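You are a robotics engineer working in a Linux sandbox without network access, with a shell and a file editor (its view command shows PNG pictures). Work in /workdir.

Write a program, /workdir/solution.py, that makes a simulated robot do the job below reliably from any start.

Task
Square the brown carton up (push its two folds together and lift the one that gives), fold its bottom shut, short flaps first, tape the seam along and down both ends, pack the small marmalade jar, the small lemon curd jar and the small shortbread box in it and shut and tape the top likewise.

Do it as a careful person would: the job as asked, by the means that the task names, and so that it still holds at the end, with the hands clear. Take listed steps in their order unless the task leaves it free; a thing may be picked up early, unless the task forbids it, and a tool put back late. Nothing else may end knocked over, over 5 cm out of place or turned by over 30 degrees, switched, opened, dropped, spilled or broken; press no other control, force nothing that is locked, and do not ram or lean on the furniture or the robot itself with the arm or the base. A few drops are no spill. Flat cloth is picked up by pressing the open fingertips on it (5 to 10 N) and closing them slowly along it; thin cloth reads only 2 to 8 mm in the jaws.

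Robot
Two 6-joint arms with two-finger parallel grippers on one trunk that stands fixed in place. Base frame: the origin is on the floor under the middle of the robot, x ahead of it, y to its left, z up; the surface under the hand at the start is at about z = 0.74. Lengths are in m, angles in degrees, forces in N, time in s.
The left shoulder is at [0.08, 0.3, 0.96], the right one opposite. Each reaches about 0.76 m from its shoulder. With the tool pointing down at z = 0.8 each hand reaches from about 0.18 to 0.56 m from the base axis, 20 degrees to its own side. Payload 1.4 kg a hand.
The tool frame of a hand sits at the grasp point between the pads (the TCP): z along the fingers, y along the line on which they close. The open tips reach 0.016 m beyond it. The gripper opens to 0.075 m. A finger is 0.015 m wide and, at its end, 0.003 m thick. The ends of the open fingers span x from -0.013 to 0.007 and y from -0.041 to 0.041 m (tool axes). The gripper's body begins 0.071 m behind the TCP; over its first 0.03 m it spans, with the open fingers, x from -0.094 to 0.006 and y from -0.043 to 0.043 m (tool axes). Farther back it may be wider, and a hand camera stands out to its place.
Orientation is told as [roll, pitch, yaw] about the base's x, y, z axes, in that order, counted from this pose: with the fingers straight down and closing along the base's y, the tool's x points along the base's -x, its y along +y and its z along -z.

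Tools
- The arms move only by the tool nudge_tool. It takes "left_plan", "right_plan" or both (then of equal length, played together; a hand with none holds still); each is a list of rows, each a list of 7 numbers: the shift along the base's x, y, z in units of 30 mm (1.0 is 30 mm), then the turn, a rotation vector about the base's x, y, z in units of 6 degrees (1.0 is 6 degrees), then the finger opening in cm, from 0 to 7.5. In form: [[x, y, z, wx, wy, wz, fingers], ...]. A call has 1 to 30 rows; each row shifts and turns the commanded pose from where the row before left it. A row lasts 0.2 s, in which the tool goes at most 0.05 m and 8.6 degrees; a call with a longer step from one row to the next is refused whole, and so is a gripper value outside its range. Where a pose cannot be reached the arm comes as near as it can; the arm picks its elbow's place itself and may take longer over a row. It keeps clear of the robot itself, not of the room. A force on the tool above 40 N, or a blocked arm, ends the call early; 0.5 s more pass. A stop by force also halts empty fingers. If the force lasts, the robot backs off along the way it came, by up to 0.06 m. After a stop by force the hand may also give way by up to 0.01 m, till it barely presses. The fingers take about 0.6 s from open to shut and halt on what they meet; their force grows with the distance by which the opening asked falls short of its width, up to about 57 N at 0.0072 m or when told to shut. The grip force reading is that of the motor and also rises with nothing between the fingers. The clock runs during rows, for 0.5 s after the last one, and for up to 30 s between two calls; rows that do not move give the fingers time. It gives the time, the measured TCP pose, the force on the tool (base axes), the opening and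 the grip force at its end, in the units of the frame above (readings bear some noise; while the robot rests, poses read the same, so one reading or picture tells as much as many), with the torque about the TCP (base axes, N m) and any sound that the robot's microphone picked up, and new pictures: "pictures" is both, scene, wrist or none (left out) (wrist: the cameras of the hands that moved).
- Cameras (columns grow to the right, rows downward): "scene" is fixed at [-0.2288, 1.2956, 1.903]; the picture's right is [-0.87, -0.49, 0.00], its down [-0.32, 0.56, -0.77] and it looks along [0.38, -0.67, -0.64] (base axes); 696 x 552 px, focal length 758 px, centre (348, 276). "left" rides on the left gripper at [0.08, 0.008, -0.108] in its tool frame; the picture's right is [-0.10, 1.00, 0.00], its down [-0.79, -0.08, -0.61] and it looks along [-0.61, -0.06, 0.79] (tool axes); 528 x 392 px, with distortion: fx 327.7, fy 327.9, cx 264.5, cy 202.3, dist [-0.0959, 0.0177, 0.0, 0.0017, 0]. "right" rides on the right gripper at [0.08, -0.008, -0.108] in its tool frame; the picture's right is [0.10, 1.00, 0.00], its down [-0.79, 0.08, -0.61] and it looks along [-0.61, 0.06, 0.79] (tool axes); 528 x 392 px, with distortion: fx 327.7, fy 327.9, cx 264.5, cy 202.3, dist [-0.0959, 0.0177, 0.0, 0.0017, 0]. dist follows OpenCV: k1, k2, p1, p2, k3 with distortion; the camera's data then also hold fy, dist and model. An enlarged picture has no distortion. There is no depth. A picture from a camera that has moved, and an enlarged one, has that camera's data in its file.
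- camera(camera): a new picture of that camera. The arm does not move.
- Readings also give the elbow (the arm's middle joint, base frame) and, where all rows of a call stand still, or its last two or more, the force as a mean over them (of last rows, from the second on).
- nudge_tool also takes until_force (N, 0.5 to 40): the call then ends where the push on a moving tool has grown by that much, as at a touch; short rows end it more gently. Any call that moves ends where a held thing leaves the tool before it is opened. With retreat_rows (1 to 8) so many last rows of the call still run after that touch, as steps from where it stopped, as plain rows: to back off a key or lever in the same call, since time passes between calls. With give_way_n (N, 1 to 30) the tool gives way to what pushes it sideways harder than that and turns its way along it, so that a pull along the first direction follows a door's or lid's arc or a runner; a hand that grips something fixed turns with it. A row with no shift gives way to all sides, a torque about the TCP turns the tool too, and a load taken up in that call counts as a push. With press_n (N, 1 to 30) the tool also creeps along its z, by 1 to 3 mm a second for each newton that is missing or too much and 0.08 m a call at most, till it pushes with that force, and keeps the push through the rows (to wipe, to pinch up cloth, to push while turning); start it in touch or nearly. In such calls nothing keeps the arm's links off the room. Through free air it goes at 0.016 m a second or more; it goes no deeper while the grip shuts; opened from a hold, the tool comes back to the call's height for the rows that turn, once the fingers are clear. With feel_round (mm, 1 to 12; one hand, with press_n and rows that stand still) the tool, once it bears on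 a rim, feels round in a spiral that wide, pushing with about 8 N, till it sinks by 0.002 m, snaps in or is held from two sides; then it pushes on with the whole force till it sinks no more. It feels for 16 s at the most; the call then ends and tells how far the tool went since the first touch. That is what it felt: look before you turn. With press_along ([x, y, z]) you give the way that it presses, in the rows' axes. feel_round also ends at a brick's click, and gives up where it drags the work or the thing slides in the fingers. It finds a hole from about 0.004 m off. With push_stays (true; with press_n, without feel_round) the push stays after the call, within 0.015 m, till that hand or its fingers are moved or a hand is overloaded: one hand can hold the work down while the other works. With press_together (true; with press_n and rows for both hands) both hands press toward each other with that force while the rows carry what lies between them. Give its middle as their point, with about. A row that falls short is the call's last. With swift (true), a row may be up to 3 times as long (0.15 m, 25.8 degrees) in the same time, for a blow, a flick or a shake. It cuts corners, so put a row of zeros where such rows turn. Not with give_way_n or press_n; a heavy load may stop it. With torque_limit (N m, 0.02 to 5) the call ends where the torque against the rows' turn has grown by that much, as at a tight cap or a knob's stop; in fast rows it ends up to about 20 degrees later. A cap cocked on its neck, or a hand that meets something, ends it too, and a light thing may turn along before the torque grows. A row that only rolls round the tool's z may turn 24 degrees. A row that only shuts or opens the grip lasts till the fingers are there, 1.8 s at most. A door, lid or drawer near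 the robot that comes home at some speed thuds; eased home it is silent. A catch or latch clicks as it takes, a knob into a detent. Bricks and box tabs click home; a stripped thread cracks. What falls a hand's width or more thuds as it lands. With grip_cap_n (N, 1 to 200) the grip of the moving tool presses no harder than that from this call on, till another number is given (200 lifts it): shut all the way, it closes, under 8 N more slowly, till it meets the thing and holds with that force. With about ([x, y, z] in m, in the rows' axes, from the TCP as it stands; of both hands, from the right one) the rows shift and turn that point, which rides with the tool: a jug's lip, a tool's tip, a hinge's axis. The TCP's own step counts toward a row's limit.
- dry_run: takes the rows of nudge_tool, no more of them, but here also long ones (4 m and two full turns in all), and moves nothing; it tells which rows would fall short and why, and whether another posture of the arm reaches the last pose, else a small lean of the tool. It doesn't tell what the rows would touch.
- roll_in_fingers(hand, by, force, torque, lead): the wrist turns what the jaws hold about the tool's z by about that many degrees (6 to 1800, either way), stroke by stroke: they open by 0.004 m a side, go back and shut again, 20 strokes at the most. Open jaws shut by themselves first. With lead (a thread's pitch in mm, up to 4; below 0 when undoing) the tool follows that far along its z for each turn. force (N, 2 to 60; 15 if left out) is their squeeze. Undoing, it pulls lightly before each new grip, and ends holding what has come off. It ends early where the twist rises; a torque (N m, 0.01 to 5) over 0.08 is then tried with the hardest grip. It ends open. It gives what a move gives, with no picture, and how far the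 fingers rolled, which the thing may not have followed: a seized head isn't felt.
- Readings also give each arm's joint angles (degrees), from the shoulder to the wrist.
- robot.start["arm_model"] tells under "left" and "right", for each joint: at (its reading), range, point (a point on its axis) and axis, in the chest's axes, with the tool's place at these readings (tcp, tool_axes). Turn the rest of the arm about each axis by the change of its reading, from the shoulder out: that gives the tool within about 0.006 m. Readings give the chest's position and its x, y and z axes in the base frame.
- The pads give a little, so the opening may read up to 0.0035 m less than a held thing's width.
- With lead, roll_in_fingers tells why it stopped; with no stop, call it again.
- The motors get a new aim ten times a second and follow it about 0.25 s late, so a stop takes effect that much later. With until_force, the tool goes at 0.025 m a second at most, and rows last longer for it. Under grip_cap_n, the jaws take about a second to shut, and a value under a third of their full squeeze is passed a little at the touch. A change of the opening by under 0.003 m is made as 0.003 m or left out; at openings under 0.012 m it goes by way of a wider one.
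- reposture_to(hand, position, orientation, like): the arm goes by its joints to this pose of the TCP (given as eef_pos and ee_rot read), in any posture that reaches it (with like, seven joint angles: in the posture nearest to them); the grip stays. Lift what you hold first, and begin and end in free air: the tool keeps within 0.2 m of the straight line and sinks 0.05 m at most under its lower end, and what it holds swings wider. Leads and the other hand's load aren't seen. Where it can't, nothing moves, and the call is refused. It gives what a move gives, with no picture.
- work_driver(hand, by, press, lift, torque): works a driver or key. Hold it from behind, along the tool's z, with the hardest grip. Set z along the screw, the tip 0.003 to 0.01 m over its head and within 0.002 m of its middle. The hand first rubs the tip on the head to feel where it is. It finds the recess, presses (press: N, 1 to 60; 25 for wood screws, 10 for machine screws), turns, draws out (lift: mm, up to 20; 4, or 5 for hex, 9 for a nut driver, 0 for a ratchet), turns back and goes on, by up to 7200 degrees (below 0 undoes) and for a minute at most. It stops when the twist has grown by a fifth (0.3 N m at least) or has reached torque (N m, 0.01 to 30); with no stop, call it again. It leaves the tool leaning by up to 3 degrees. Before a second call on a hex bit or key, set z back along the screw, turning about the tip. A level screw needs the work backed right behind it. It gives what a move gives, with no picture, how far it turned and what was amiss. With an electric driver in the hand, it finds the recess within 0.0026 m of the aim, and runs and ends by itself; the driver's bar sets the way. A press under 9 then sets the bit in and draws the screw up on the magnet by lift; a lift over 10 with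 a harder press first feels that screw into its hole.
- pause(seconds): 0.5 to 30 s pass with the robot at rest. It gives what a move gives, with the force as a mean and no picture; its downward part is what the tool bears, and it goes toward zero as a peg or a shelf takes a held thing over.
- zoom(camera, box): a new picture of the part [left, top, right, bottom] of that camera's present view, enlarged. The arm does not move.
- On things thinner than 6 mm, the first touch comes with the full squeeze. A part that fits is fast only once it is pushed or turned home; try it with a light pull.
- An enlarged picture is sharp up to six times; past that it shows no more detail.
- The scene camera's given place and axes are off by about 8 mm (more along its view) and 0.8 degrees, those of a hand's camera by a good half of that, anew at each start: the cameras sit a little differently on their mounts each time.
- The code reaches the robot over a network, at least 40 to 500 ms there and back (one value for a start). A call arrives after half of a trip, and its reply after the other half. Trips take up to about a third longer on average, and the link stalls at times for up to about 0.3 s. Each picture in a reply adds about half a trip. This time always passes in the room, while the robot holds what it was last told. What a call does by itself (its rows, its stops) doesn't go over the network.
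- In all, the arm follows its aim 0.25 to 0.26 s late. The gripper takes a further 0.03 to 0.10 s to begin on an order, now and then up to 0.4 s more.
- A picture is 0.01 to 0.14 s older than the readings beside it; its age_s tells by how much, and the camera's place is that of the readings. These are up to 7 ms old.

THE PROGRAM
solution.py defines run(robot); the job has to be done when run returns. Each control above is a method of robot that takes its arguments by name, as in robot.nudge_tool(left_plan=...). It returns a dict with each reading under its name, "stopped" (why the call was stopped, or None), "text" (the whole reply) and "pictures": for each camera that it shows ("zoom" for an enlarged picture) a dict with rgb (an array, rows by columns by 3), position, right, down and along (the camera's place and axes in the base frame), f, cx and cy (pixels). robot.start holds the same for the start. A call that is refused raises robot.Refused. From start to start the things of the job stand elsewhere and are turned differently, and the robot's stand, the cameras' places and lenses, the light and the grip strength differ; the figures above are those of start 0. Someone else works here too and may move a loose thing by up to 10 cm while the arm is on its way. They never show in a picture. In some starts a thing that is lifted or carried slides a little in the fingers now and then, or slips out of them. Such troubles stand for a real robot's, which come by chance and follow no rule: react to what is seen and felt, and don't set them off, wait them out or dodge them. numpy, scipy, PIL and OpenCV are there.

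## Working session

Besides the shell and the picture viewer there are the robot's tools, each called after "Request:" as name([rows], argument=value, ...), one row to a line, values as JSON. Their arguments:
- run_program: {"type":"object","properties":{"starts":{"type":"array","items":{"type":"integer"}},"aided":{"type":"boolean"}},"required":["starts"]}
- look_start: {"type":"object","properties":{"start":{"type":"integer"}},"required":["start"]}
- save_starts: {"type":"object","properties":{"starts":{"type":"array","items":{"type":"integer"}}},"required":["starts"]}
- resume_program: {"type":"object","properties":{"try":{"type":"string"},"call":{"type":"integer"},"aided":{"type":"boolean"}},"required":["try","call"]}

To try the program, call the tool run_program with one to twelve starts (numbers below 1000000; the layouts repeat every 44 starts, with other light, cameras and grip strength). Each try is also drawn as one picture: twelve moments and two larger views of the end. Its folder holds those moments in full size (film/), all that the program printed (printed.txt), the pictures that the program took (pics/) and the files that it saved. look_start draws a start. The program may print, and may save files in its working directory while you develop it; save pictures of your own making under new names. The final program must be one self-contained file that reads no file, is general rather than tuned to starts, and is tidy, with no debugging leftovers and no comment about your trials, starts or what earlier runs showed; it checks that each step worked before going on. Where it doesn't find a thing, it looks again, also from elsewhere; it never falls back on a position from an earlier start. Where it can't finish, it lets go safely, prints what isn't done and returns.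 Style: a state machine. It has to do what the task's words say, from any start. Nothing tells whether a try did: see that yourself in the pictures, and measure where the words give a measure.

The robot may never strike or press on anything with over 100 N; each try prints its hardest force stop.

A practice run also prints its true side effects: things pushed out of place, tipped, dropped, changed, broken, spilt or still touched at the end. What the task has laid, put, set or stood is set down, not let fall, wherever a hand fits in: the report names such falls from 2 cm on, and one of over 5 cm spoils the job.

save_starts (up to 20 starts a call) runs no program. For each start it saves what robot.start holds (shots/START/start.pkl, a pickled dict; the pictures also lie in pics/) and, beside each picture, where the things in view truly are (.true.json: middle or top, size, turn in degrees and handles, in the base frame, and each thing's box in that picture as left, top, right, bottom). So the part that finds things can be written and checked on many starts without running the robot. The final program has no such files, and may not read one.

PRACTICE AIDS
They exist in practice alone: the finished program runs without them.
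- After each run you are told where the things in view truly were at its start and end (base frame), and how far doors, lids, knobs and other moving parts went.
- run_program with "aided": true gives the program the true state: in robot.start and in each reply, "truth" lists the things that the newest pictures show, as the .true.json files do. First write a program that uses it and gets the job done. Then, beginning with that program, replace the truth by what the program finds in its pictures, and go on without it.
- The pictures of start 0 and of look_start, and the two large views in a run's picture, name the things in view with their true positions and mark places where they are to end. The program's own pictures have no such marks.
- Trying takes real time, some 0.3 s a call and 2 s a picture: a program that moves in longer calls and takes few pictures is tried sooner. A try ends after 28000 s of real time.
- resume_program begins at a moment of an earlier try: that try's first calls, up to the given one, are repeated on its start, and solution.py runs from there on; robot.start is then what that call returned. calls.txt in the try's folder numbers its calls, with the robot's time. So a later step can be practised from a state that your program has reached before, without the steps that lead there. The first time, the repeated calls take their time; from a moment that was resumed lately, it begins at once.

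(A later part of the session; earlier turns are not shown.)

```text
truly, at the start (base frame, m): brown carton middle [0.426, 0.203, 0.742], turned -119.0 degrees; small marmalade jar middle [0.474, 0.395, 0.771], turned 69.0 degrees; brown carton inside top [0.391, 0.222, 0.813], turned -119.0 degrees; small lemon curd jar middle [0.268, 0.471, 0.771], turned -119.0 degrees; small shortbread box middle [0.291, -0.136, 0.76], turned 32.0 degrees; brown carton right bottom flap middle [0.276, 0.091, 0.744], turned to -0.0 degrees (shut 90.0, open 0.0); brown carton right wall middle [0.344, 0.053, 0.744], turned to 2.0 degrees (shut 90.0, open 0.0); brown carton back bottom flap middle [0.287, 0.119, 0.751], turned to 0.0 degrees (shut 90.0, open 0.0); brown carton back wall middle [0.358, 0.08, 0.751], turned to 178.0 degrees (shut 90.0, open 0.0); brown carton right top flap middle [0.412, 0.016, 0.744], turned to -0.0 degrees (shut 90.0, open 0.0); brown carton back top flap middle [0.43, 0.041, 0.751], turned to 0.0 degrees (shut 90.0, open 0.0); brown carton left bottom flap middle [0.372, 0.266, 0.748], turned to 0.0 degrees (shut 90.0, open 0.0); brown carton front bottom flap middle [0.354, 0.242, 0.742], turned to 0.0 degrees (shut 90.0, open 0.0); brown carton left wall middle [0.44, 0.229, 0.748], turned to 2.0 degrees (shut 90.0, open 0.0); brown carton front top flap middle [0.497, 0.164, 0.742], turned to 0.0 degrees (shut 90.0, open 0.0); brown carton left top flap middle [0.508, 0.192, 0.748], turned to 0.0 degrees (shut 90.0, open 0.0)
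truly, at the end (base frame, m): small marmalade jar middle [0.474, 0.395, 0.771], turned 69.0 degrees; brown carton inside top [0.391, 0.222, 0.813], turned -119.0 degrees; small lemon curd jar middle [0.268, 0.471, 0.771], turned -119.0 degrees; small shortbread box middle [0.291, -0.136, 0.76], turned 32.0 degrees; brown carton back bottom flap middle [0.287, 0.119, 0.751], turned to 0.0 degrees (shut 90.0, open 0.0); brown carton back wall middle [0.358, 0.08, 0.751], turned to 178.0 degrees (shut 90.0, open 0.0); brown carton back top flap middle [0.43, 0.041, 0.751], turned to 0.0 degrees (shut 90.0, open 0.0); red tape gun middle [0.452, -0.288, 0.769], turned 5.0 degrees; brown carton front bottom flap middle [0.354, 0.242, 0.742], turned to 0.0 degrees (shut 90.0, open 0.0); brown carton left bottom flap middle [0.372, 0.266, 0.748], turned to 0.0 degrees (shut 90.0, open 0.0); brown carton left wall middle [0.44, 0.229, 0.748], turned to 2.0 degrees (shut 90.0, open 0.0); brown carton front top flap middle [0.497, 0.164, 0.742], turned to 0.0 degrees (shut 90.0, open 0.0); brown carton left top flap middle [0.508, 0.192, 0.748], turned to 0.0 degrees (shut 90.0, open 0.0)
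truly, parts that move: brown carton right bottom flap turns from 90 (shut) to 0 (open) degrees: -0 at the start, -0 to -0 on the way, -0 at the end; brown carton right wall turns from 90 (shut) to 0 (open) degrees: 2 at the start, 2 to 2 on the way, 2 at the end; brown carton back bottom flap turns from 90 (shut) to 0 (open) degrees: 0 at the start, 0 to 0 on the way, 0 at the end; brown carton back wall turns from 90 (shut) to 0 (open) degrees: 178 at the start, 178 to 178 on the way, 178 at the end; brown carton right top flap turns from 90 (shut) to 0 (open) degrees: -0 at the start, -0 to -0 on the way, -0 at the end; brown carton back top flap turns from 90 (shut) to 0 (open) degrees: 0 at the start, 0 to 0 on the way, 0 at the end; brown carton left bottom flap turns from 90 (shut) to 0 (open) degrees: 0 at the start, 0 to 0 on the way, 0 at the end; brown carton front bottom flap turns from 90 (shut) to 0 (open) degrees: 0 at the start, 0 to 0 on the way, 0 at the end

start 4: the program ran to its end; ended at 36 s after 30 calls; force stops 0; side effects: none; picture: runs/069_start4/film.png
truly, at the start (base frame, m): small marmalade jar middle [0.59, 0.251, 0.771], turned 116.0 degrees; brown carton inside top [0.397, 0.168, 0.813], turned -120.0 degrees; small lemon curd jar middle [0.446, 0.413, 0.771], turned 69.0 degrees; small shortbread box middle [0.34, -0.199, 0.76], turned 159.0 degrees; brown carton right bottom flap middle [0.28, 0.039, 0.744], turned to -0.0 degrees (shut 90.0, open 0.0); brown carton right wall middle [0.347, 0.0, 0.744], turned to 2.0 degrees (shut 90.0, open 0.0); brown carton back bottom flap middle [0.291, 0.067, 0.751], turned to 0.0 degrees (shut 90.0, open 0.0); brown carton back wall middle [0.362, 0.027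, 0.751], turned to 178.0 degrees (shut 90.0, open 0.0); brown carton right top flap middle [0.414, -0.038, 0.744], turned to -0.0 degrees (shut 90.0, open 0.0); brown carton left bottom flap middle [0.379, 0.213, 0.748], turned to 0.0 degrees (shut 90.0, open 0.0); brown carton back top flap middle [0.432, -0.014, 0.751], turned to 0.0 degrees (shut 90.0, open 0.0); brown carton front bottom flap middle [0.361, 0.189, 0.742], turned to 0.0 degrees (shut 90.0, open 0.0); brown carton left wall middle [0.447, 0.174, 0.748], turned to 2.0 degrees (shut 90.0, open 0.0); brown carton front top flap middle [0.502, 0.108, 0.742], turned to 0.0 degrees (shut 90.0, open 0.0); brown carton left top flap middle [0.514, 0.136, 0.748], turned to 0.0 degrees (shut 90.0, open 0.0); red tape gun middle [0.425, -0.36, 0.769], turned 10.0 degrees
truly, at the end (base frame, m): small marmalade jar middle [0.59, 0.251, 0.771], turned 116.0 degrees; brown carton inside top [0.397, 0.168, 0.813], turned -120.0 degrees; small lemon curd jar middle [0.446, 0.413, 0.771], turned 69.0 degrees; small shortbread box middle [0.34, -0.199, 0.76], turned 159.0 degrees; brown carton back bottom flap middle [0.291, 0.067, 0.751], turned to 0.0 degrees (shut 90.0, open 0.0); brown carton back wall middle [0.362, 0.027, 0.751], turned to 178.0 degrees (shut 90.0, open 0.0); red tape gun middle [0.425, -0.36, 0.769], turned 10.0 degrees; brown carton front bottom flap middle [0.361, 0.189, 0.742], turned to 0.0 degrees (shut 90.0, open 0.0); brown carton back top flap middle [0.432, -0.014, 0.751], turned to 0.0 degrees (shut 90.0, open 0.0); brown carton left bottom flap middle [0.379, 0.213, 0.748], turned to 0.0 degrees (shut 90.0, open 0.0); brown carton left wall middle [0.447, 0.174, 0.748], turned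 to 2.0 degrees (shut 90.0, open 0.0); brown carton front top flap middle [0.502, 0.108, 0.742], turned to 0.0 degrees (shut 90.0, open 0.0); brown carton left top flap middle [0.514, 0.136, 0.748], turned to 0.0 degrees (shut 90.0, open 0.0)
truly, parts that move: brown carton right bottom flap turns from 90 (shut) to 0 (open) degrees: -0 at the start, -0 to -0 on the way, -0 at the end; brown carton right wall turns from 90 (shut) to 0 (open) degrees: 2 at the start, 2 to 2 on the way, 2 at the end; brown carton back bottom flap turns from 90 (shut) to 0 (open) degrees: 0 at the start, 0 to 0 on the way, 0 at the end; brown carton back wall turns from 90 (shut) to 0 (open) degrees: 178 at the start, 178 to 178 on the way, 178 at the end; brown carton right top flap turns from 90 (shut) to 0 (open) degrees: -0 at the start, -0 to -0 on the way, -0 at the end; brown carton left bottom flap turns from 90 (shut) to 0 (open) degrees: 0 at the start, 0 to 0 on the way, 0 at the end; brown carton back top flap turns from 90 (shut) to 0 (open) degrees: 0 at the start, 0 to 0 on the way, 0 at the end; brown carton front bottom flap turns from 90 (shut) to 0 (open) degrees: 0 at the start, 0 to 0 on the way, 0 at the end

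start 5: the program ran to its end; ended at 30 s after 30 calls; force stops 0; side effects: none; picture: runs/069_start5/film.png
truly, at the start (base frame, m): brown carton middle [0.409, 0.027, 0.742], turned -108.0 degrees; small marmalade jar middle [0.412, 0.291, 0.771], turned 4.0 degrees; brown carton inside top [0.371, 0.039, 0.813], turned -108.0 degrees; small lemon curd jar middle [0.606, 0.209, 0.771], turned -21.0 degrees; small shortbread box middle [0.539, -0.32, 0.76], turned 8.0 degrees; brown carton back bottom flap middle [0.289, -0.081, 0.751], turned to 0.0 degrees (shut 90.0, open 0.0); brown carton back wall middle [0.366, -0.106, 0.751], turned to 178.0 degrees (shut 90.0, open 0.0); brown carton back top flap middle [0.444, -0.13, 0.751], turned to 0.0 degrees (shut 90.0, open 0.0); brown carton front bottom flap middle [0.331, 0.052, 0.742], turned to 0.0 degrees (shut 90.0, open 0.0); brown carton left bottom flap middle [0.344, 0.08, 0.748], turned to 0.0 degrees (shut 90.0, open 0.0); brown carton left wall middle [0.418, 0.056, 0.748], turned to 2.0 degrees (shut 90.0, open 0.0); brown carton front top flap middle [0.486, 0.003, 0.742], turned to 0.0 degrees (shut 90.0, open 0.0); brown carton left top flap middle [0.491, 0.033, 0.748], turned to 0.0 degrees (shut 90.0, open 0.0)
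truly, at the end (base frame, m): brown carton middle [0.409, 0.027, 0.742], turned -108.0 degrees; small marmalade jar middle [0.412, 0.291, 0.771], turned 4.0 degrees; brown carton inside top [0.371, 0.039, 0.813], turned -108.0 degrees; small lemon curd jar middle [0.606, 0.209, 0.771], turned -21.0 degrees; small shortbread box middle [0.539, -0.32, 0.76], turned 8.0 degrees; brown carton left bottom flap middle [0.344, 0.08, 0.748], turned to 0.0 degrees (shut 90.0, open 0.0); brown carton front bottom flap middle [0.331, 0.052, 0.742], turned to 0.0 degrees (shut 90.0, open 0.0); brown carton back bottom flap middle [0.289, -0.081, 0.751], turned to 0.0 degrees (shut 90.0, open 0.0); brown carton left wall middle [0.418, 0.056, 0.748], turned to 2.0 degrees (shut 90.0, open 0.0); brown carton back wall middle [0.366, -0.106, 0.751], turned to 178.0 degrees (shut 90.0, open 0.0); brown carton right wall middle [0.357, -0.135, 0.744], turned to 2.0 degrees (shut 90.0, open 0.0); brown carton left top flap middle [0.491, 0.033, 0.748], turned to 0.0 degrees (shut 90.0, open 0.0); brown carton front top flap middle [0.486, 0.003, 0.742], turned to 0.0 degrees (shut 90.0, open 0.0); brown carton right top flap middle [0.431, -0.158, 0.744], turned to -0.0 degrees (shut 90.0, open 0.0); brown carton back top flap middle [0.444, -0.13, 0.751], turned to 0.0 degrees (shut 90.0, open 0.0); red tape gun middle [0.585, -0.449, 0.769], turned 1.0 degrees
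truly, parts that move: brown carton back bottom flap turns from 90 (shut) to 0 (open) degrees: 0 at the start, 0 to 0 on the way, 0 at the end; brown carton back wall turns from 90 (shut) to 0 (open) degrees: 178 at the start, 178 to 178 on the way, 178 at the end; brown carton back top flap turns from 90 (shut) to 0 (open) degrees: 0 at the start, 0 to 0 on the way, 0 at the end; brown carton front bottom flap turns from 90 (shut) to 0 (open) degrees: 0 at the start, 0 to 0 on the way, 0 at the end; brown carton left bottom flap turns from 90 (shut) to 0 (open) degrees: 0 at the start, 0 to 0 on the way, 0 at the end; brown carton left wall turns from 90 (shut) to 0 (open) degrees: 2 at the start, 2 to 2 on the way, 2 at the end; brown carton front top flap turns from 90 (shut) to 0 (open) degrees: 0 at the start, 0 to 0 on the way, 0 at the end; brown carton left top flap turns from 90 (shut) to 0 (open) degrees: 0 at the start, 0 to 0 on the way, 0 at the end

start 6: the program ran to its end; ended at 29 s after 30 calls; force stops 0; side effects: none; picture: runs/069_start6/film.png
truly, at the start (base frame, m): brown carton middle [0.4, 0.184, 0.742], turned -76.0 degrees; small marmalade jar middle [0.262, 0.316, 0.771], turned -128.0 degrees; brown carton inside top [0.362, 0.174, 0.813], turned -76.0 degrees; small lemon curd jar middle [0.536, 0.283, 0.771], turned -78.0 degrees; small shortbread box middle [0.45, -0.167, 0.76], turned -5.0 degrees; brown carton back bottom flap middle [0.355, 0.028, 0.751], turned to 0.0 degrees (shut 90.0, open 0.0); brown carton left bottom flap middle [0.318, 0.194, 0.748], turned to 0.0 degrees (shut 90.0, open 0.0); brown carton left wall middle [0.393, 0.213, 0.748], turned to 2.0 degrees (shut 90.0, open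 0.0); brown carton front bottom flap middle [0.321, 0.164, 0.742], turned to 0.0 degrees (shut 90.0, open 0.0); brown carton back wall middle [0.434, 0.048, 0.751], turned to 178.0 degrees (shut 90.0, open 0.0); brown carton left top flap middle [0.468, 0.232, 0.748], turned to 0.0 degrees (shut 90.0, open 0.0); brown carton front top flap middle [0.479, 0.204, 0.742], turned to 0.0 degrees (shut 90.0, open 0.0); brown carton back top flap middle [0.513, 0.068, 0.751], turned to 0.0 degrees (shut 90.0, open 0.0); red tape gun middle [0.368, -0.348, 0.769], turned -14.0 degrees
truly, at the end (base frame, m): brown carton middle [0.4, 0.184, 0.742], turned -76.0 degrees; small marmalade jar middle [0.262, 0.316, 0.771], turned -128.0 degrees; brown carton inside top [0.362, 0.174, 0.813], turned -76.0 degrees; small lemon curd jar middle [0.536, 0.283, 0.771], turned -78.0 degrees; small shortbread box middle [0.45, -0.167, 0.76], turned -5.0 degrees; red tape gun middle [0.368, -0.348, 0.769], turned -14.0 degrees; brown carton back bottom flap middle [0.355, 0.028, 0.751], turned to 0.0 degrees (shut 90.0, open 0.0); brown carton front bottom flap middle [0.321, 0.164, 0.742], turned to 0.0 degrees (shut 90.0, open 0.0); brown carton left bottom flap middle [0.318, 0.194, 0.748], turned to 0.0 degrees (shut 90.0, open 0.0); brown carton back wall middle [0.434, 0.048, 0.751], turned to 178.0 degrees (shut 90.0, open 0.0); brown carton left wall middle [0.393, 0.213, 0.748], turned to 2.0 degrees (shut 90.0, open 0.0); brown carton back top flap middle [0.513, 0.068, 0.751], turned to 0.0 degrees (shut 90.0, open 0.0); brown carton front top flap middle [0.479, 0.204, 0.742], turned to 0.0 degrees (shut 90.0, open 0.0); brown carton left top flap middle [0.468, 0.232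, 0.748], turned to 0.0 degrees (shut 90.0, open 0.0)
truly, parts that move: brown carton back bottom flap turns from 90 (shut) to 0 (open) degrees: 0 at the start, 0 to 0 on the way, 0 at the end; brown carton left bottom flap turns from 90 (shut) to 0 (open) degrees: 0 at the start, 0 to 0 on the way, 0 at the end; brown carton left wall turns from 90 (shut) to 0 (open) degrees: 2 at the start, 2 to 2 on the way, 2 at the end; brown carton front bottom flap turns from 90 (shut) to 0 (open) degrees: 0 at the start, 0 to 0 on the way, 0 at the end; brown carton back wall turns from 90 (shut) to 0 (open) degrees: 178 at the start, 178 to 178 on the way, 178 at the end; brown carton left top flap turns from 90 (shut) to 0 (open) degrees: 0 at the start, 0 to 0 on the way, 0 at the end; brown carton front top flap turns from 90 (shut) to 0 (open) degrees: 0 at the start, 0 to 0 on the way, 0 at the end; brown carton back top flap turns from 90 (shut) to 0 (open) degrees: 0 at the start, 0 to 0 on the way, 0 at the end

start 7: the program ran to its end; ended at 32 s after 30 calls; force stops 0; side effects: none; picture: runs/069_start7/film.png
truly, at the start (base frame, m): brown carton middle [0.492, 0.096, 0.742], turned -99.0 degrees; small marmalade jar middle [0.422, 0.268, 0.771], turned 118.0 degrees; brown carton inside top [0.453, 0.103, 0.813], turned -99.0 degrees; small lemon curd jar middle [0.428, 0.371, 0.771], turned 71.0 degrees; small shortbread box middle [0.447, -0.22, 0.76], turned 152.0 degrees; brown carton back bottom flap middle [0.389, -0.029, 0.751], turned to 0.0 degrees (shut 90.0, open 0.0); brown carton back wall middle [0.469, -0.042, 0.751], turned to 178.0 degrees (shut 90.0, open 0.0); brown carton front bottom flap middle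 [0.411, 0.109, 0.742], turned to 0.0 degrees (shut 90.0, open 0.0); brown carton left bottom flap middle [0.42, 0.138, 0.748], turned to 0.0 degrees (shut 90.0, open 0.0); brown carton left wall middle [0.497, 0.126, 0.748], turned to 2.0 degrees (shut 90.0, open 0.0); brown carton back top flap middle [0.55, -0.055, 0.751], turned to 0.0 degrees (shut 90.0, open 0.0); brown carton left top flap middle [0.573, 0.114, 0.748], turned to 0.0 degrees (shut 90.0, open 0.0); brown carton front top flap middle [0.572, 0.083, 0.742], turned to 0.0 degrees (shut 90.0, open 0.0)
truly, at the end (base frame, m): brown carton middle [0.492, 0.096, 0.742], turned -99.0 degrees; small marmalade jar middle [0.422, 0.268, 0.771], turned 118.0 degrees; brown carton inside top [0.453, 0.103, 0.813], turned -99.0 degrees; small lemon curd jar middle [0.428, 0.371, 0.771], turned 71.0 degrees; small shortbread box middle [0.447, -0.22, 0.76], turned 152.0 degrees; brown carton back bottom flap middle [0.389, -0.029, 0.751], turned to 0.0 degrees (shut 90.0, open 0.0); brown carton front bottom flap middle [0.411, 0.109, 0.742], turned to 0.0 degrees (shut 90.0, open 0.0); brown carton left bottom flap middle [0.42, 0.138, 0.748], turned to 0.0 degrees (shut 90.0, open 0.0); brown carton back wall middle [0.469, -0.042, 0.751], turned to 178.0 degrees (shut 90.0, open 0.0); brown carton left wall middle [0.497, 0.126, 0.748], turned to 2.0 degrees (shut 90.0, open 0.0); brown carton right wall middle [0.465, -0.072, 0.744], turned to 2.0 degrees (shut 90.0, open 0.0); brown carton back top flap middle [0.55, -0.055, 0.751], turned to 0.0 degrees (shut 90.0, open 0.0); brown carton left top flap middle [0.573, 0.114, 0.748], turned to 0.0 degrees (shut 90.0, open 0.0); brown carton front top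 flap middle [0.572, 0.083, 0.742], turned to 0.0 degrees (shut 90.0, open 0.0); brown carton right top flap middle [0.541, -0.084, 0.744], turned to -0.0 degrees (shut 90.0, open 0.0); red tape gun middle [0.557, -0.41, 0.769], turned 13.0 degrees
truly, parts that move: brown carton back bottom flap turns from 90 (shut) to 0 (open) degrees: 0 at the start, 0 to 0 on the way, 0 at the end; brown carton back wall turns from 90 (shut) to 0 (open) degrees: 178 at the start, 178 to 178 on the way, 178 at the end; brown carton front bottom flap turns from 90 (shut) to 0 (open) degrees: 0 at the start, 0 to 0 on the way, 0 at the end; brown carton left bottom flap turns from 90 (shut) to 0 (open) degrees: 0 at the start, 0 to 0 on the way, 0 at the end; brown carton left wall turns from 90 (shut) to 0 (open) degrees: 2 at the start, 2 to 2 on the way, 2 at the end; brown carton back top flap turns from 90 (shut) to 0 (open) degrees: 0 at the start, 0 to 0 on the way, 0 at the end; brown carton left top flap turns from 90 (shut) to 0 (open) degrees: 0 at the start, 0 to 0 on the way, 0 at the end; brown carton front top flap turns from 90 (shut) to 0 (open) degrees: 0 at the start, 0 to 0 on the way, 0 at the end

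start 8: the program ran to its end; ended at 32 s after 30 calls; force stops 0; side effects: none; picture: runs/069_start8/film.png
truly, at the start (base frame, m): brown carton middle [0.379, 0.066, 0.742], turned -78.0 degrees; small marmalade jar middle [0.578, 0.084, 0.771], turned -59.0 degrees; brown carton inside top [0.341, 0.058, 0.813], turned -78.0 degrees; small lemon curd jar middle [0.444, 0.236, 0.771], turned -20.0 degrees; small shortbread box middle [0.443, -0.227, 0.76], turned -9.0 degrees; brown carton left wall middle [0.373, 0.096, 0.748], turned to 2.0 degrees (shut 90.0, open 0.0); brown carton left bottom flap middle [0.297, 0.08, 0.748], turned to 0.0 degrees (shut 90.0, open 0.0); brown carton left top flap middle [0.449, 0.112, 0.748], turned to 0.0 degrees (shut 90.0, open 0.0); brown carton front bottom flap middle [0.3, 0.049, 0.742], turned to 0.0 degrees (shut 90.0, open 0.0); brown carton front top flap middle [0.459, 0.083, 0.742], turned to 0.0 degrees (shut 90.0, open 0.0); brown carton back bottom flap middle [0.329, -0.087, 0.751], turned to 0.0 degrees (shut 90.0, open 0.0); brown carton back wall middle [0.408, -0.07, 0.751], turned to 178.0 degrees (shut 90.0, open 0.0); brown carton back top flap middle [0.488, -0.053, 0.751], turned to 0.0 degrees (shut 90.0, open 0.0); red tape gun middle [0.444, -0.361, 0.769], turned 6.0 degrees; carton leaflet middle [0.757, 0.042, 0.873], turned -88.0 degrees
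truly, at the end (base frame, m): brown carton middle [0.379, 0.066, 0.742], turned -78.0 degrees; small marmalade jar middle [0.578, 0.084, 0.771], turned -59.0 degrees; brown carton inside top [0.341, 0.058, 0.813], turned -78.0 degrees; small lemon curd jar middle [0.444, 0.236, 0.771], turned -20.0 degrees; small shortbread box middle [0.443, -0.227, 0.76], turned -9.0 degrees; brown carton left bottom flap middle [0.297, 0.08, 0.748], turned to 0.0 degrees (shut 90.0, open 0.0); brown carton front bottom flap middle [0.3, 0.049, 0.742], turned to 0.0 degrees (shut 90.0, open 0.0); brown carton left wall middle [0.373, 0.096, 0.748], turned to 2.0 degrees (shut 90.0, open 0.0); brown carton back bottom flap middle [0.329, -0.087, 0.751], turned to 0.0 degrees (shut 90.0, open 0.0); red tape gun middle [0.444, -0.361, 0.769], turned 6.0 degrees; brown carton back wall middle [0.408, -0.07, 0.751], turned to 178.0 degrees (shut 90.0, open 0.0); brown carton left top flap middle [0.449, 0.112, 0.748], turned to 0.0 degrees (shut 90.0, open 0.0); brown carton front top flap middle [0.459, 0.083, 0.742], turned to 0.0 degrees (shut 90.0, open 0.0); brown carton right wall middle [0.415, -0.1, 0.744], turned to 2.0 degrees (shut 90.0, open 0.0); brown carton back top flap middle [0.488, -0.053, 0.751], turned to 0.0 degrees (shut 90.0, open 0.0)
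truly, parts that move: brown carton left wall turns from 90 (shut) to 0 (open) degrees: 2 at the start, 2 to 2 on the way, 2 at the end; brown carton left bottom flap turns from 90 (shut) to 0 (open) degrees: 0 at the start, 0 to 0 on the way, 0 at the end; brown carton left top flap turns from 90 (shut) to 0 (open) degrees: 0 at the start, 0 to 0 on the way, 0 at the end; brown carton front bottom flap turns from 90 (shut) to 0 (open) degrees: 0 at the start, 0 to 0 on the way, 0 at the end; brown carton front top flap turns from 90 (shut) to 0 (open) degrees: 0 at the start, 0 to 0 on the way, 0 at the end; brown carton back bottom flap turns from 90 (shut) to 0 (open) degrees: 0 at the start, 0 to 0 on the way, 0 at the end; brown carton back wall turns from 90 (shut) to 0 (open) degrees: 178 at the start, 178 to 178 on the way, 178 at the end; brown carton back top flap turns from 90 (shut) to 0 (open) degrees: 0 at the start, 0 to 0 on the way, 0 at the end

start 9: the program ran to its end; ended at 41 s after 30 calls; force stops 0; side effects: none; picture: runs/069_start9/film.png
truly, at the start (base frame, m): brown carton middle [0.443, 0.049, 0.742], turned -73.0 degrees; small marmalade jar middle [0.467, 0.238, 0.771], turned -171.0 degrees; brown carton inside top [0.405, 0.038, 0.813], turned -73.0 degrees; small lemon curd jar middle [0.672, 0.221, 0.771], turned 75.0 degrees; small shortbread box middle [0.444, -0.255, 0.76], turned -123.0 degrees; brown carton back bottom flap middle [0.406, -0.108, 0.751], turned to 0.0 degrees (shut 90.0, open 0.0); brown carton left bottom flap middle [0.361, 0.056, 0.748], turned to 0.0 degrees (shut 90.0, open 0.0); brown carton left wall middle [0.435, 0.078, 0.748], turned to 2.0 degrees (shut 90.0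, open 0.0); brown carton front bottom flap middle [0.365, 0.026, 0.742], turned to 0.0 degrees (shut 90.0, open 0.0); brown carton left top flap middle [0.509, 0.1, 0.748], turned to 0.0 degrees (shut 90.0, open 0.0); brown carton back wall middle [0.484, -0.085, 0.751], turned to 178.0 degrees (shut 90.0, open 0.0); brown carton front top flap middle [0.521, 0.073, 0.742], turned to 0.0 degrees (shut 90.0, open 0.0); brown carton back top flap middle [0.561, -0.061, 0.751], turned to 0.0 degrees (shut 90.0, open 0.0); red tape gun middle [0.496, -0.435, 0.769], turned 9.0 degrees
truly, at the end (base frame, m): brown carton middle [0.443, 0.049, 0.742], turned -73.0 degrees; small marmalade jar middle [0.467, 0.238, 0.771], turned -171.0 degrees; brown carton inside top [0.405, 0.038, 0.813], turned -73.0 degrees; small lemon curd jar middle [0.672, 0.221, 0.771], turned 75.0 degrees; small shortbread box middle [0.444, -0.255, 0.76], turned -123.0 degrees; brown carton left bottom flap middle [0.361, 0.056, 0.748], turned to 0.0 degrees (shut 90.0, open 0.0); brown carton front bottom flap middle [0.365, 0.026, 0.742], turned to 0.0 degrees (shut 90.0, open 0.0); brown carton left wall middle [0.435, 0.078, 0.748], turned to 2.0 degrees (shut 90.0, open 0.0); brown carton back bottom flap middle [0.406, -0.108, 0.751], turned to 0.0 degrees (shut 90.0, open 0.0); brown carton left top flap middle [0.509, 0.1, 0.748], turned to 0.0 degrees (shut 90.0, open 0.0); brown carton front top flap middle [0.521, 0.073, 0.742], turned to 0.0 degrees (shut 90.0, open 0.0); red tape gun middle [0.496, -0.435, 0.769], turned 9.0 degrees; brown carton back wall middle [0.484, -0.085, 0.751], turned to 178.0 degrees (shut 90.0, open 0.0); brown carton back top flap middle [0.561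, -0.061, 0.751], turned to 0.0 degrees (shut 90.0, open 0.0)
truly, parts that move: brown carton back bottom flap turns from 90 (shut) to 0 (open) degrees: 0 at the start, 0 to 0 on the way, 0 at the end; brown carton left bottom flap turns from 90 (shut) to 0 (open) degrees: 0 at the start, 0 to 0 on the way, 0 at the end; brown carton left wall turns from 90 (shut) to 0 (open) degrees: 2 at the start, 2 to 2 on the way, 2 at the end; brown carton front bottom flap turns from 90 (shut) to 0 (open) degrees: 0 at the start, 0 to 0 on the way, 0 at the end; brown carton left top flap turns from 90 (shut) to 0 (open) degrees: 0 at the start, 0 to 0 on the way, 0 at the end; brown carton back wall turns from 90 (shut) to 0 (open) degrees: 178 at the start, 178 to 178 on the way, 178 at the end; brown carton front top flap turns from 90 (shut) to 0 (open) degrees: 0 at the start, 0 to 0 on the way, 0 at the end; brown carton back top flap turns from 90 (shut) to 0 (open) degrees: 0 at the start, 0 to 0 on the way, 0 at the end

start 10: the program ran to its end; ended at 39 s after 30 calls; force stops 0; side effects: none; picture: runs/069_start10/film.png
truly, at the start (base frame, m): brown carton middle [0.44, 0.08, 0.742], turned -89.0 degrees; small marmalade jar middle [0.542, 0.333, 0.771], turned -133.0 degrees; brown carton inside top [0.4, 0.079, 0.813], turned -89.0 degrees; small lemon curd jar middle [0.637, -0.038, 0.771], turned 111.0 degrees; small shortbread box middle [0.524, -0.236, 0.76], turned 161.0 degrees; brown carton left bottom flap middle [0.362, 0.108, 0.748], turned to 0.0 degrees (shut 90.0, open 0.0); brown carton front bottom flap middle [0.358, 0.078, 0.742], turned to 0.0 degrees (shut 90.0, open 0.0); brown carton left wall middle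 [0.439, 0.11, 0.748], turned to 2.0 degrees (shut 90.0, open 0.0); brown carton left top flap middle [0.516, 0.111, 0.748], turned to 0.0 degrees (shut 90.0, open 0.0); brown carton back bottom flap middle [0.361, -0.062, 0.751], turned to 0.0 degrees (shut 90.0, open 0.0); brown carton front top flap middle [0.521, 0.081, 0.742], turned to 0.0 degrees (shut 90.0, open 0.0); brown carton back wall middle [0.442, -0.06, 0.751], turned to 178.0 degrees (shut 90.0, open 0.0); brown carton right bottom flap middle [0.366, -0.092, 0.744], turned to -0.0 degrees (shut 90.0, open 0.0); brown carton right wall middle [0.443, -0.09, 0.744], turned to 2.0 degrees (shut 90.0, open 0.0); red tape gun middle [0.561, -0.406, 0.769], turned 3.0 degrees; brown carton back top flap middle [0.524, -0.058, 0.751], turned to 0.0 degrees (shut 90.0, open 0.0)
truly, at the end (base frame, m): brown carton middle [0.44, 0.08, 0.742], turned -89.0 degrees; small marmalade jar middle [0.542, 0.333, 0.771], turned -133.0 degrees; brown carton inside top [0.4, 0.079, 0.813], turned -89.0 degrees; small lemon curd jar middle [0.637, -0.038, 0.771], turned 111.0 degrees; small shortbread box middle [0.524, -0.236, 0.76], turned 161.0 degrees; brown carton left bottom flap middle [0.362, 0.108, 0.748], turned to 0.0 degrees (shut 90.0, open 0.0); brown carton front bottom flap middle [0.358, 0.078, 0.742], turned to 0.0 degrees (shut 90.0, open 0.0); brown carton back bottom flap middle [0.361, -0.062, 0.751], turned to 0.0 degrees (shut 90.0, open 0.0); brown carton left wall middle [0.439, 0.11, 0.748], turned to 2.0 degrees (shut 90.0, open 0.0); brown carton back wall middle [0.442, -0.06, 0.751], turned to 178.0 degrees (shut 90.0, open 0.0); brown carton right wall middle [0.443, -0.09, 0.744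], turned to 2.0 degrees (shut 90.0, open 0.0); brown carton left top flap middle [0.516, 0.111, 0.748], turned to 0.0 degrees (shut 90.0, open 0.0); brown carton front top flap middle [0.521, 0.081, 0.742], turned to 0.0 degrees (shut 90.0, open 0.0); brown carton back top flap middle [0.524, -0.058, 0.751], turned to 0.0 degrees (shut 90.0, open 0.0); brown carton right top flap middle [0.52, -0.089, 0.744], turned to -0.0 degrees (shut 90.0, open 0.0); red tape gun middle [0.561, -0.406, 0.769], turned 3.0 degrees
truly, parts that move: brown carton left bottom flap turns from 90 (shut) to 0 (open) degrees: 0 at the start, 0 to 0 on the way, 0 at the end; brown carton front bottom flap turns from 90 (shut) to 0 (open) degrees: 0 at the start, 0 to 0 on the way, 0 at the end; brown carton left wall turns from 90 (shut) to 0 (open) degrees: 2 at the start, 2 to 2 on the way, 2 at the end; brown carton left top flap turns from 90 (shut) to 0 (open) degrees: 0 at the start, 0 to 0 on the way, 0 at the end; brown carton back bottom flap turns from 90 (shut) to 0 (open) degrees: 0 at the start, 0 to 0 on the way, 0 at the end; brown carton front top flap turns from 90 (shut) to 0 (open) degrees: 0 at the start, 0 to 0 on the way, 0 at the end; brown carton back wall turns from 90 (shut) to 0 (open) degrees: 178 at the start, 178 to 178 on the way, 178 at the end; brown carton right bottom flap turns from 90 (shut) to 0 (open) degrees: -0 at the start, -0 to -0 on the way, -0 at the end

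start 11: the program ran to its end; ended at 37 s after 30 calls; force stops 0; side effects: none; picture: runs/069_start11/film.png
truly, at the start (base frame, m): brown carton middle [0.394, 0.125, 0.742], turned -54.0 degrees; small marmalade jar middle [0.345, 0.339, 0.771], turned 153.0 degrees; brown carton inside top [0.362, 0.102, 0.813], turned -54.0 degrees; small lemon curd jar middle [0.45, 0.312, 0.771], turned -79.0 degrees; small shortbread box middle [0.413, -0.202, 0.76], turned 2.0 degrees; brown carton left wall middle [0.376, 0.149, 0.748], turned to 2.0 degrees (shut 90.0, open 0.0); brown carton front bottom flap middle [0.328, 0.077, 0.742], turned to 0.0 degrees (shut 90.0, open 0.0); brown carton left bottom flap middle [0.313, 0.103, 0.748], turned to 0.0 degrees (shut 90.0, open 0.0); brown carton left top flap middle [0.438, 0.195, 0.748], turned to 0.0 degrees (shut 90.0, open 0.0); brown carton back bottom flap middle [0.411, -0.036, 0.751], turned to 0.0 degrees (shut 90.0, open 0.0); brown carton front top flap middle [0.459, 0.173, 0.742], turned to 0.0 degrees (shut 90.0, open 0.0); brown carton back wall middle [0.476, 0.012, 0.751], turned to 178.0 degrees (shut 90.0, open 0.0); brown carton back top flap middle [0.542, 0.06, 0.751], turned to 0.0 degrees (shut 90.0, open 0.0); red tape gun middle [0.398, -0.358, 0.769], turned 6.0 degrees
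truly, at the end (base frame, m): brown carton middle [0.394, 0.125, 0.742], turned -54.0 degrees; small marmalade jar middle [0.345, 0.339, 0.771], turned 153.0 degrees; brown carton inside top [0.362, 0.102, 0.813], turned -54.0 degrees; small lemon curd jar middle [0.45, 0.312, 0.771], turned -79.0 degrees; small shortbread box middle [0.413, -0.202, 0.76], turned 2.0 degrees; brown carton left bottom flap middle [0.313, 0.103, 0.748], turned to 0.0 degrees (shut 90.0, open 0.0); brown carton front bottom flap middle [0.328, 0.077, 0.742], turned to 0.0 degrees (shut 90.0, open 0.0); red tape gun middle [0.398, -0.358, 0.769], turned 6.0 degrees; brown carton left wall middle [0.376, 0.149, 0.748], turned to 2.0 degrees (shut 90.0, open 0.0); brown carton back bottom flap middle [0.411, -0.036, 0.751], turned to 0.0 degrees (shut 90.0, open 0.0); brown carton back wall middle [0.476, 0.012, 0.751], turned to 178.0 degrees (shut 90.0, open 0.0); brown carton left top flap middle [0.438, 0.195, 0.748], turned to 0.0 degrees (shut 90.0, open 0.0); brown carton front top flap middle [0.459, 0.173, 0.742], turned to 0.0 degrees (shut 90.0, open 0.0); brown carton back top flap middle [0.542, 0.06, 0.751], turned to 0.0 degrees (shut 90.0, open 0.0)
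truly, parts that move: brown carton left wall turns from 90 (shut) to 0 (open) degrees: 2 at the start, 2 to 2 on the way, 2 at the end; brown carton front bottom flap turns from 90 (shut) to 0 (open) degrees: 0 at the start, 0 to 0 on the way, 0 at the end; brown carton left bottom flap turns from 90 (shut) to 0 (open) degrees: 0 at the start, 0 to 0 on the way, 0 at the end; brown carton left top flap turns from 90 (shut) to 0 (open) degrees: 0 at the start, 0 to 0 on the way, 0 at the end; brown carton back bottom flap turns from 90 (shut) to 0 (open) degrees: 0 at the start, 0 to 0 on the way, 0 at the end; brown carton front top flap turns from 90 (shut) to 0 (open) degrees: 0 at the start, 0 to 0 on the way, 0 at the end; brown carton back wall turns from 90 (shut) to 0 (open) degrees: 178 at the start, 178 to 178 on the way, 178 at the end; brown carton back top flap turns from 90 (shut) to 0 (open) degrees: 0 at the start, 0 to 0 on the way, 0 at the end
```

```bash
cd /workdir && ls runs | tail -13 && cat runs/069*/log.txt && cat tools/ba.py tools/ba2.py
```

```text
068_start17
069_start0
069_start1
069_start10
069_start11
069_start2
069_start3
069_start4
069_start5
069_start6
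069_start7
069_start8
069_start9
2.5 10 0 [-2  1  0] [ 1 -1 -3]
6.4 21 1 [ 0  0 -1] [-4 -1  0]
9.6 29 1 [-1  1 -3] [-1  1  0]
13.8 40 1 [-1  2 -1] [1 2 2]
16.3 47 1 [-5 -1 -5] [ 2 -1 -1]
20.1 57 1 [ 3 -2  2] [-1 -2  0]
23.0 63 1 [3 2 0] [ 0 -1 -4]
27.1 73 1 [1 2 1] [2 1 0]
30.2 80 1 [ 0  2 -1] [1 1 1]
34.1 89 1 [-3 -3  0] [-2  0 -1]
2.5 9 1 [-4  2  1] [ 1 -2 -2]
6.3 22 1 [ 1 -1  1] [ 0 -3 -2]
9.1 30 1 [-4  2 -3] [-1  0  0]
12.9 41 1 [ 0  1 -2] [-1  2  1]
15.1 50 1 [-3 -1 -2] [-2 -1  1]
18.6 61 1 [ 1 -4 -1] [-2 -1 -2]
21.1 68 1 [4 1 1] [8 0 0]
24.9 77 1 [0 0 1] [5 1 3]
27.6 84 1 [-3  4 -2] [-2  0  0]
31.2 93 2 [-3 -5  1] [-4 -2 -2]
3.4 10 1 [-2  2  1] [-3  1  2]
7.7 21 1 [-1  0  0] [ 0 -2  0]
10.9 29 1 [-4  1 -4] [-1  0 -1]
15.4 39 1 [2 1 2] [1 3 2]
18.4 46 1 [ 0 -1 -1] [-1  1 -3]
22.4 55 1 [ 5 -2  1] [-3 -2 -4]
25.4 63 1 [ 0 -1  0] [4 1 1]
30.0 74 1 [1 0 1] [ 5 -1  3]
33.3 83 1 [-4  1  0] [-3  1  0]
37.6 95 1 [-2 -1  1] [-5 -1  0]
2.8 11 1 [-3  2  0] [ 1  0 -3]
6.9 24 1 [ 1 -2 -1] [-5 -2 -2]
10.0 33 1 [-3  3 -5] [0 0 0]
14.4 47 1 [-2  2  0] [2 4 6]
17.1 54 1 [-4 -2 -5] [ 1 -1  0]
21.2 64 1 [ 2 -3  2] [-3 -3 -2]
24.2 71 1 [5 0 2] [ 6  1 -1]
28.7 81 1 [0 0 0] [3 0 2]
31.9 88 1 [1 2 1] [-3  1 -1]
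36.4 99 2 [-2 -1  0] [-6 -4  0]
2.6 8 0 [-1  1 -1] [-2  0 -3]
6.8 19 1 [-1 -2 -1] [-4 -2  0]
9.9 27 1 [-4  2 -3] [1 2 1]
14.4 38 1 [ 0 -1  0] [0 2 1]
17.1 45 1 [-3  0 -5] [-1  2 -2]
21.1 55 1 [ 2 -3  0] [-2 -4  0]
24.1 62 1 [3 0 2] [ 4 -3  1]
28.4 73 1 [0 1 0] [3 1 3]
31.6 81 1 [-2  2  0] [-2  3  1]
35.7 90 1 [-1 -4  0] [-5 -1 -2]
2.5 10 0 [-3  2  0] [ 1  0 -3]
6.8 22 1 [ 0 -1  1] [-4 -3  0]
10.2 30 1 [-3  3 -3] [0 0 0]
14.9 43 1 [ 0  1 -1] [2 3 3]
17.9 50 1 [-4 -3 -5] [ 0  3 -3]
22.1 60 1 [ 4 -3  1] [-3 -1 -2]
25.3 67 1 [2 1 0] [ 4  1 -1]
29.9 77 1 [ 0  1 -1] [5 0 3]
33.3 86 1 [-2  3 -2] [0 2 1]
37.7 95 1 [-2 -4  1] [-5  0 -1]
2.6 9 1 [-1  1 -1] [-2  0 -3]
6.6 21 1 [ 0  0 -1] [-2 -2  0]
9.6 29 1 [-3  2 -3] [ 1 -1  1]
13.9 39 1 [1 1 0] [1 2 2]
16.5 46 1 [-3 -1 -4] [-1  2 -2]
20.4 57 1 [ 4 -5  1] [-4 -4 -5]
23.3 65 1 [ 4 -1  2] [2 0 0]
27.8 75 1 [0 0 3] [6 1 3]
30.8 85 1 [-3  3 -2] [1 1 1]
35.0 96 2 [-3 -1  1] [-4 -2 -2]
2.7 9 1 [-4  2 -1] [-1  2 -1]
6.1 20 1 [-1 -4  1] [-2 -4  0]
8.7 29 1 [-3  0 -3] [ 1  0 -1]
12.4 41 1 [ 0  2 -5] [1 3 3]
14.4 50 1 [-2 -1 -3] [-3  1 -5]
17.9 59 1 [ 1 -7  1] [ 0 -4 -1]
20.1 66 1 [5 2 1] [ 6 -1  1]
23.7 76 1 [ 1  3 -1] [2 2 2]
26.2 82 1 [0 3 0] [0 1 0]
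29.7 91 2 [-2 -4  1] [-6 -2 -1]
2.5 9 1 [-2  2 -1] [-3  1 -3]
5.8 20 1 [-1  0  0] [-3 -3 -1]
8.2 27 1 [-4  0 -3] [ 0 -1  0]
12.1 37 1 [1 0 4] [0 1 0]
14.0 43 1 [-5 -1 -4] [-3  1 -1]
17.2 52 1 [ 5 -4 -1] [-2 -2 -3]
19.4 58 1 [4 0 0] [6 0 0]
23.0 68 1 [ 1  2 -1] [4 0 3]
25.4 75 1 [-1  1  1] [1 1 2]
28.8 83 1 [-1 -4  1] [-5 -1 -2]
2.5 9 0 [-2  2  0] [ 0 -2 -2]
6.2 21 1 [ 1 -2  0] [-2 -4 -2]
8.9 29 1 [-5  1 -4] [-1  1  0]
13.0 43 1 [0 1 1] [1 1 2]
15.3 51 1 [-3 -1 -4] [0 1 0]
18.8 61 1 [ 4 -4  0] [-3 -1 -2]
21.5 68 1 [3 1 0] [ 2 -1 -1]
25.5 77 1 [2 2 1] [3 0 1]
28.3 85 1 [-3  2  0] [1 2 0]
32.0 94 2 [-2 -4  0] [-4  0 -1]
2.5 9 1 [-2  1  1] [-1 -1  0]
6.2 20 1 [-1 -2 -3] [-4 -2 -4]
8.8 27 1 [-3  2 -4] [ 1 -1 -1]
12.7 36 1 [1 1 2] [0 3 3]
15.3 43 1 [-1  0 -2] [1 0 0]
18.8 51 1 [ 5 -4  2] [-4 -2 -4]
21.2 58 1 [ 1  1 -2] [ 6 -1  4]
25.1 67 1 [ 0  0 -1] [5 0 1]
27.8 75 1 [-1  1  0] [1 2 1]
31.6 86 2 [-3 -3  0] [-6 -1 -3]
2.6 10 0 [-2  1  1] [-2  3 -1]
7.2 23 1 [ 0 -1 -1] [-3 -3 -3]
10.9 31 1 [-1  1 -2] [0 1 0]
15.8 41 1 [ 0 -1  0] [0 2 2]
19.1 48 1 [-2  0 -4] [-1  1 -2]
23.5 59 1 [ 5 -3  2] [-4 -2 -4]
26.9 67 1 [2 1 0] [ 5 -2  3]
31.6 80 1 [ 0  2 -2] [3 0 1]
35.2 90 1 [-2  0 -1] [-1  1  1]
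39.8 103 1 [-2 -3  2] [-4 -1  0]
import sys,pickle,time,os; sys.path.insert(0,'/workdir/src')
from kin import *
from scipy.sparse import lil_matrix
np.set_printoptions(precision=2,suppress=True,linewidth=180)
def campose(c): return pose(c['position'],np.column_stack([c['right'],c['down'],c['along']]))
def norm(c,uv):
    K=np.array([[c['f'],0,c['cx']],[0,c.get('fy',c['f']),c['cy']],[0,0,1.]])
    return cv2.undistortPointsIter((uv+.5).reshape(-1,1,2).astype(np.float64),K,np.array(c.get('dist',[0]*5),float),None,None,(1,10,0)).reshape(-1,2)
def views(run):
    D=pickle.load(open(f'/workdir/runs/{run}/cal.pkl','rb')); V=[]
    sift=cv2.SIFT_create(contrastThreshold=0.02)
    for h in HANDS:
        ims=np.array([r['pictures'][h]['rgb'].mean(2) for r in D['data']]); m=np.uint8(np.percentile(ims,90,axis=0)<110)
        m=cv2.dilate(cv2.morphologyEx(m,cv2.MORPH_CLOSE,np.ones((15,15),np.uint8)),np.ones((9,9),np.uint8)); m[:140]=0
        for r in D['data']:
            c=r['pictures'][h]; k,de=sift.detectAndCompute(cv2.cvtColor(c['rgb'],cv2.COLOR_RGB2GRAY),1-m)
            if len(k)<10: continue
            T=read_pose(r,h); V.append(dict(h=h,T=T,C=campose(c),q=solve_arm(h,T)[0],way=r['way'][h],x=norm(c,np.array([p.pt for p in k])-.25),de=np.sqrt(de/de.sum(1,keepdims=True)),f=c['f']))
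    for c in D['scene']:
        k,de=sift.detectAndCompute(cv2.cvtColor(c['rgb'],cv2.COLOR_RGB2GRAY),None)
        V.append(dict(h='scene',C=campose(c),x=norm(c,np.array([p.pt for p in k])-.25),de=np.sqrt(de/de.sum(1,keepdims=True)),f=min(c['f'],600)))
    return V,D
def match(V):
    M=[]
    for i,a in enumerate(V):
        for j,b in enumerate(V[:i]):
            S=a['de']@b['de'].T; o=np.argsort(-S,1)[:,:2]; n=np.arange(len(S)); dist=np.sqrt(np.maximum(2-2*S[n[:,None],o],0))
            ok=(dist[:,0]<.8*dist[:,1])&(S.argmax(0)[o[:,0]]==n); ia,ib=n[ok],o[ok,0]
            if len(ia)<8: continue
            ra=np.c_[a['x'][ia],np.ones(len(ia))]@a['C'][:3,:3].T; rb=np.c_[b['x'][ib],np.ones(len(ia))]@b['C'][:3,:3].T
            t=b['C'][:3,3]-a['C'][:3,3]
            if np.linalg.norm(t)<1e-3: continue
            nn=np.cross(t,ra); e=np.abs((nn*rb).sum(1))/np.linalg.norm(nn,axis=1)/np.linalg.norm(rb,axis=1)
            ok=e<.2; ia,ib=ia[ok],ib[ok]
            if len(ia)<8: continue
            E,inl=cv2.findEssentialMat(a['x'][ia],b['x'][ib],np.eye(3),cv2.RANSAC,.999,1.2/330)
            if inl is None or inl.sum()<8 or inl.mean()<.4: continue
            M+=[(i,p,j,q) for p,q in zip(ia[inl[:,0]>0],ib[inl[:,0]>0])]
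    return M
def tracks(V,M):
    par={}
    def f(a):
        for _ in range(1000):
            if par.setdefault(a,a)==a: return a
            a=par[a]
    for i,p,j,q in M: par[f((i,p))]=f((j,q))
    G={}
    for a in list(par): G.setdefault(f(a),[]).append(a)
    G=[g for g in G.values() if len({a[0] for a in g})==len(g)]
    vi=np.array([a[0] for g in G for a in g]); ti=np.array([k for k,g in enumerate(G) for a in g]); x=np.array([V[a[0]]['x'][a[1]] for g in G for a in g])
    return vi,ti,x
if __name__=='__main__':
    for run in sys.argv[1:]:
        t=time.time(); V,D=views(run); M=match(V); vi,ti,x=tracks(V,M); print(run,len(V),len(M),ti.max()+1,len(vi),time.time()-t); print(np.bincount(vi))
        for v in V: v.pop('de')
        pickle.dump((V,vi,ti,x),open(f'/tmp/{run}.trk','wb'))
import sys,pickle,time; sys.path.insert(0,'/workdir/src')
from kin import *
np.set_printoptions(precision=2,suppress=True,linewidth=180)
inv=np.linalg.inv
def tw(p): return pose(p[:3],from_rotvec(p[3:6]))
def gravity(h,q):
    T,P,A=arm_frames(h,q); ms=[(1.0,(P[1]+P[2])/2,2),(.9,(P[2]+P[3])/2,3),(.4,P[3],3),(.4,(P[3]+P[4])/2,4),(.35,P[4],5),(.7,apply(T,vec(-.035,0,-.085)),6)]
    t=np.zeros(6)
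    for m,c,n in ms:
        t[:n]+=(np.cross(c-P[:n],-9.81*m*EZ)*A[:n]).sum(1)
    return t
def triang(C,vi,ti,x):
    r=np.einsum('nij,nj->ni',C[vi,:3,:3],np.c_[x,np.ones(len(x))]); r/=np.linalg.norm(r,axis=1,keepdims=True)
    n=ti.max()+1; A=np.zeros((n,3,3)); b=np.zeros((n,3)); Q=np.eye(3)-r[:,:,None]*r[:,None]
    np.add.at(A,ti,Q+1e-5*np.eye(3)); np.add.at(b,ti,np.einsum('nij,nj->ni',Q,C[vi,:3,3])+1e-5*(C[vi,:3,3]+r))
    return np.linalg.solve(A,b[...,None])[...,0]
def solve(cams,sig,vi,ti,x,f,th=None,scales=(30,15,8,4,3,2,1.5,1,1,1,1,1),mean=None):
    th=np.zeros(len(sig)) if th is None else th.copy(); mean=np.zeros(len(sig)) if mean is None else mean
    for it,sc in enumerate(scales):
        C=cams(th); D=np.zeros((len(C),6,len(sig)))
        for k in range(len(sig)):
            e=th.copy(); e[k]+=sig[k]*1e-3; C2=cams(e)
            D[:,:3,k]=(C2[:,:3,3]-C[:,:3,3])/(sig[k]*1e-3); S=C2[:,:3,:3]@C[:,:3,:3].transpose(0,2,1)
            D[:,3:,k]=np.c_[S[:,2,1],S[:,0,2],S[:,1,0]]/(sig[k]*1e-3)
        if it<6: X=triang(C,vi,ti,x)
        for inner in range(2):
            R=C[vi,:3,:3]; dd=X[ti]-C[vi,:3,3]; p=np.einsum('nji,nj->ni',R,dd); z=np.maximum(p[:,2],.05)
            r=(p[:,:2]/z[:,None]-x)*f[vi,None]; J=np.zeros((len(r),2,3)); J[:,0,0]=J[:,1,1]=1/z; J[:,:,2]=-p[:,:2]/z[:,None]**2
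            JX=J@R.transpose(0,2,1)*f[vi,None,None]; e=np.linalg.norm(r,axis=1); w=(p[:,2]>.05)/(1+(e/sc)**2)/sc**2
            n=len(X); A=np.zeros((n,3,3)); g=np.zeros((n,3)); np.add.at(A,ti,w[:,None,None]*JX.transpose(0,2,1)@JX); np.add.at(g,ti,w[:,None]*np.einsum('nij,ni->nj',JX,r)); Ai=inv(A+np.eye(3)*10)
            if inner==0: X=X-np.einsum('nij,nj->ni',Ai,g); continue
            Jc=np.concatenate([-JX,np.cross(JX,dd[:,None,:])],2)@D[vi]
            B=np.zeros((n,3,len(sig))); np.add.at(B,ti,w[:,None,None]*JX.transpose(0,2,1)@Jc)
            Jw=(Jc*np.sqrt(w)[:,None,None]).reshape(-1,len(sig)); AB=Ai@B
            H=Jw.T@Jw-B.reshape(-1,len(sig)).T@AB.reshape(-1,len(sig))+np.diag(sig**-2.); G=Jw.T@(r*np.sqrt(w)[:,None]).ravel()-np.einsum('nik,ni->k',AB,g)+(th-mean)/sig**2
            s=-np.linalg.solve(H,G); th=th+s; X=X-np.einsum('nij,nj->ni',Ai,g+B@s)
    return th,X,e,np.sqrt(np.diag(inv(H)))
def model(V,feats):
    for v in V:
        if v['h']!='scene': v['M']=inv(v['T'])@v['C']; v['tau']=gravity(v['h'],v['q']); v['F']=np.array([np.ones(6)]+[f(v) for f in feats])
    n=6*(2+len(feats))
    def cams(th):
        out=[]; S=tw(th[-6:])
        for v in V:
            if v['h']=='scene': out.append(pose(v['C'][:3,3]+S[:3,3],S[:3,:3]@v['C'][:3,:3])); continue
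            p=th[:n] if v['h']=='left' else th[n:2*n]
            out.append(arm_frames(v['h'],v['q']+(p[6:].reshape(-1,6)*v['F']).sum(0))[0]@v['M']@tw(p[:6]))
        return np.array(out)
    one=np.r_[[.003]*3,[.4]*3,[2.]*6,[1.]*6*len(feats)]
    return cams,np.r_[one,one,[.008]*3,[.7]*3],n
if __name__=='__main__':
  for run in sys.argv[1:]:
    V,vi,ti,x=pickle.load(open(f'/tmp/{run}.trk','rb')); f=np.array([v['f'] for v in V]); th=None
    for name,feats in (('offs',[]),('+flex',[lambda v:v['tau']]),('+lash',[lambda v:v['tau'],lambda v:np.tanh(v['tau']/.05)]),('+way',[lambda v:v['tau'],lambda v:np.tanh(v['tau']/.05),lambda v:v['way']])):
        t=time.time(); cams,sig,n=model(V,feats); th,X,e,sd=solve(cams,sig,vi,ti,x,f)
        print(run,name,'median',np.median(e).round(2),'p80',np.percentile(e,80).round(2),round(time.time()-t))
        for k in (0,1):
            p=th[k*n:k*n+n].reshape(-1,6).copy(); p[0,:3]*=1000; print('  ',' | '.join(str(r) for r in p))
```

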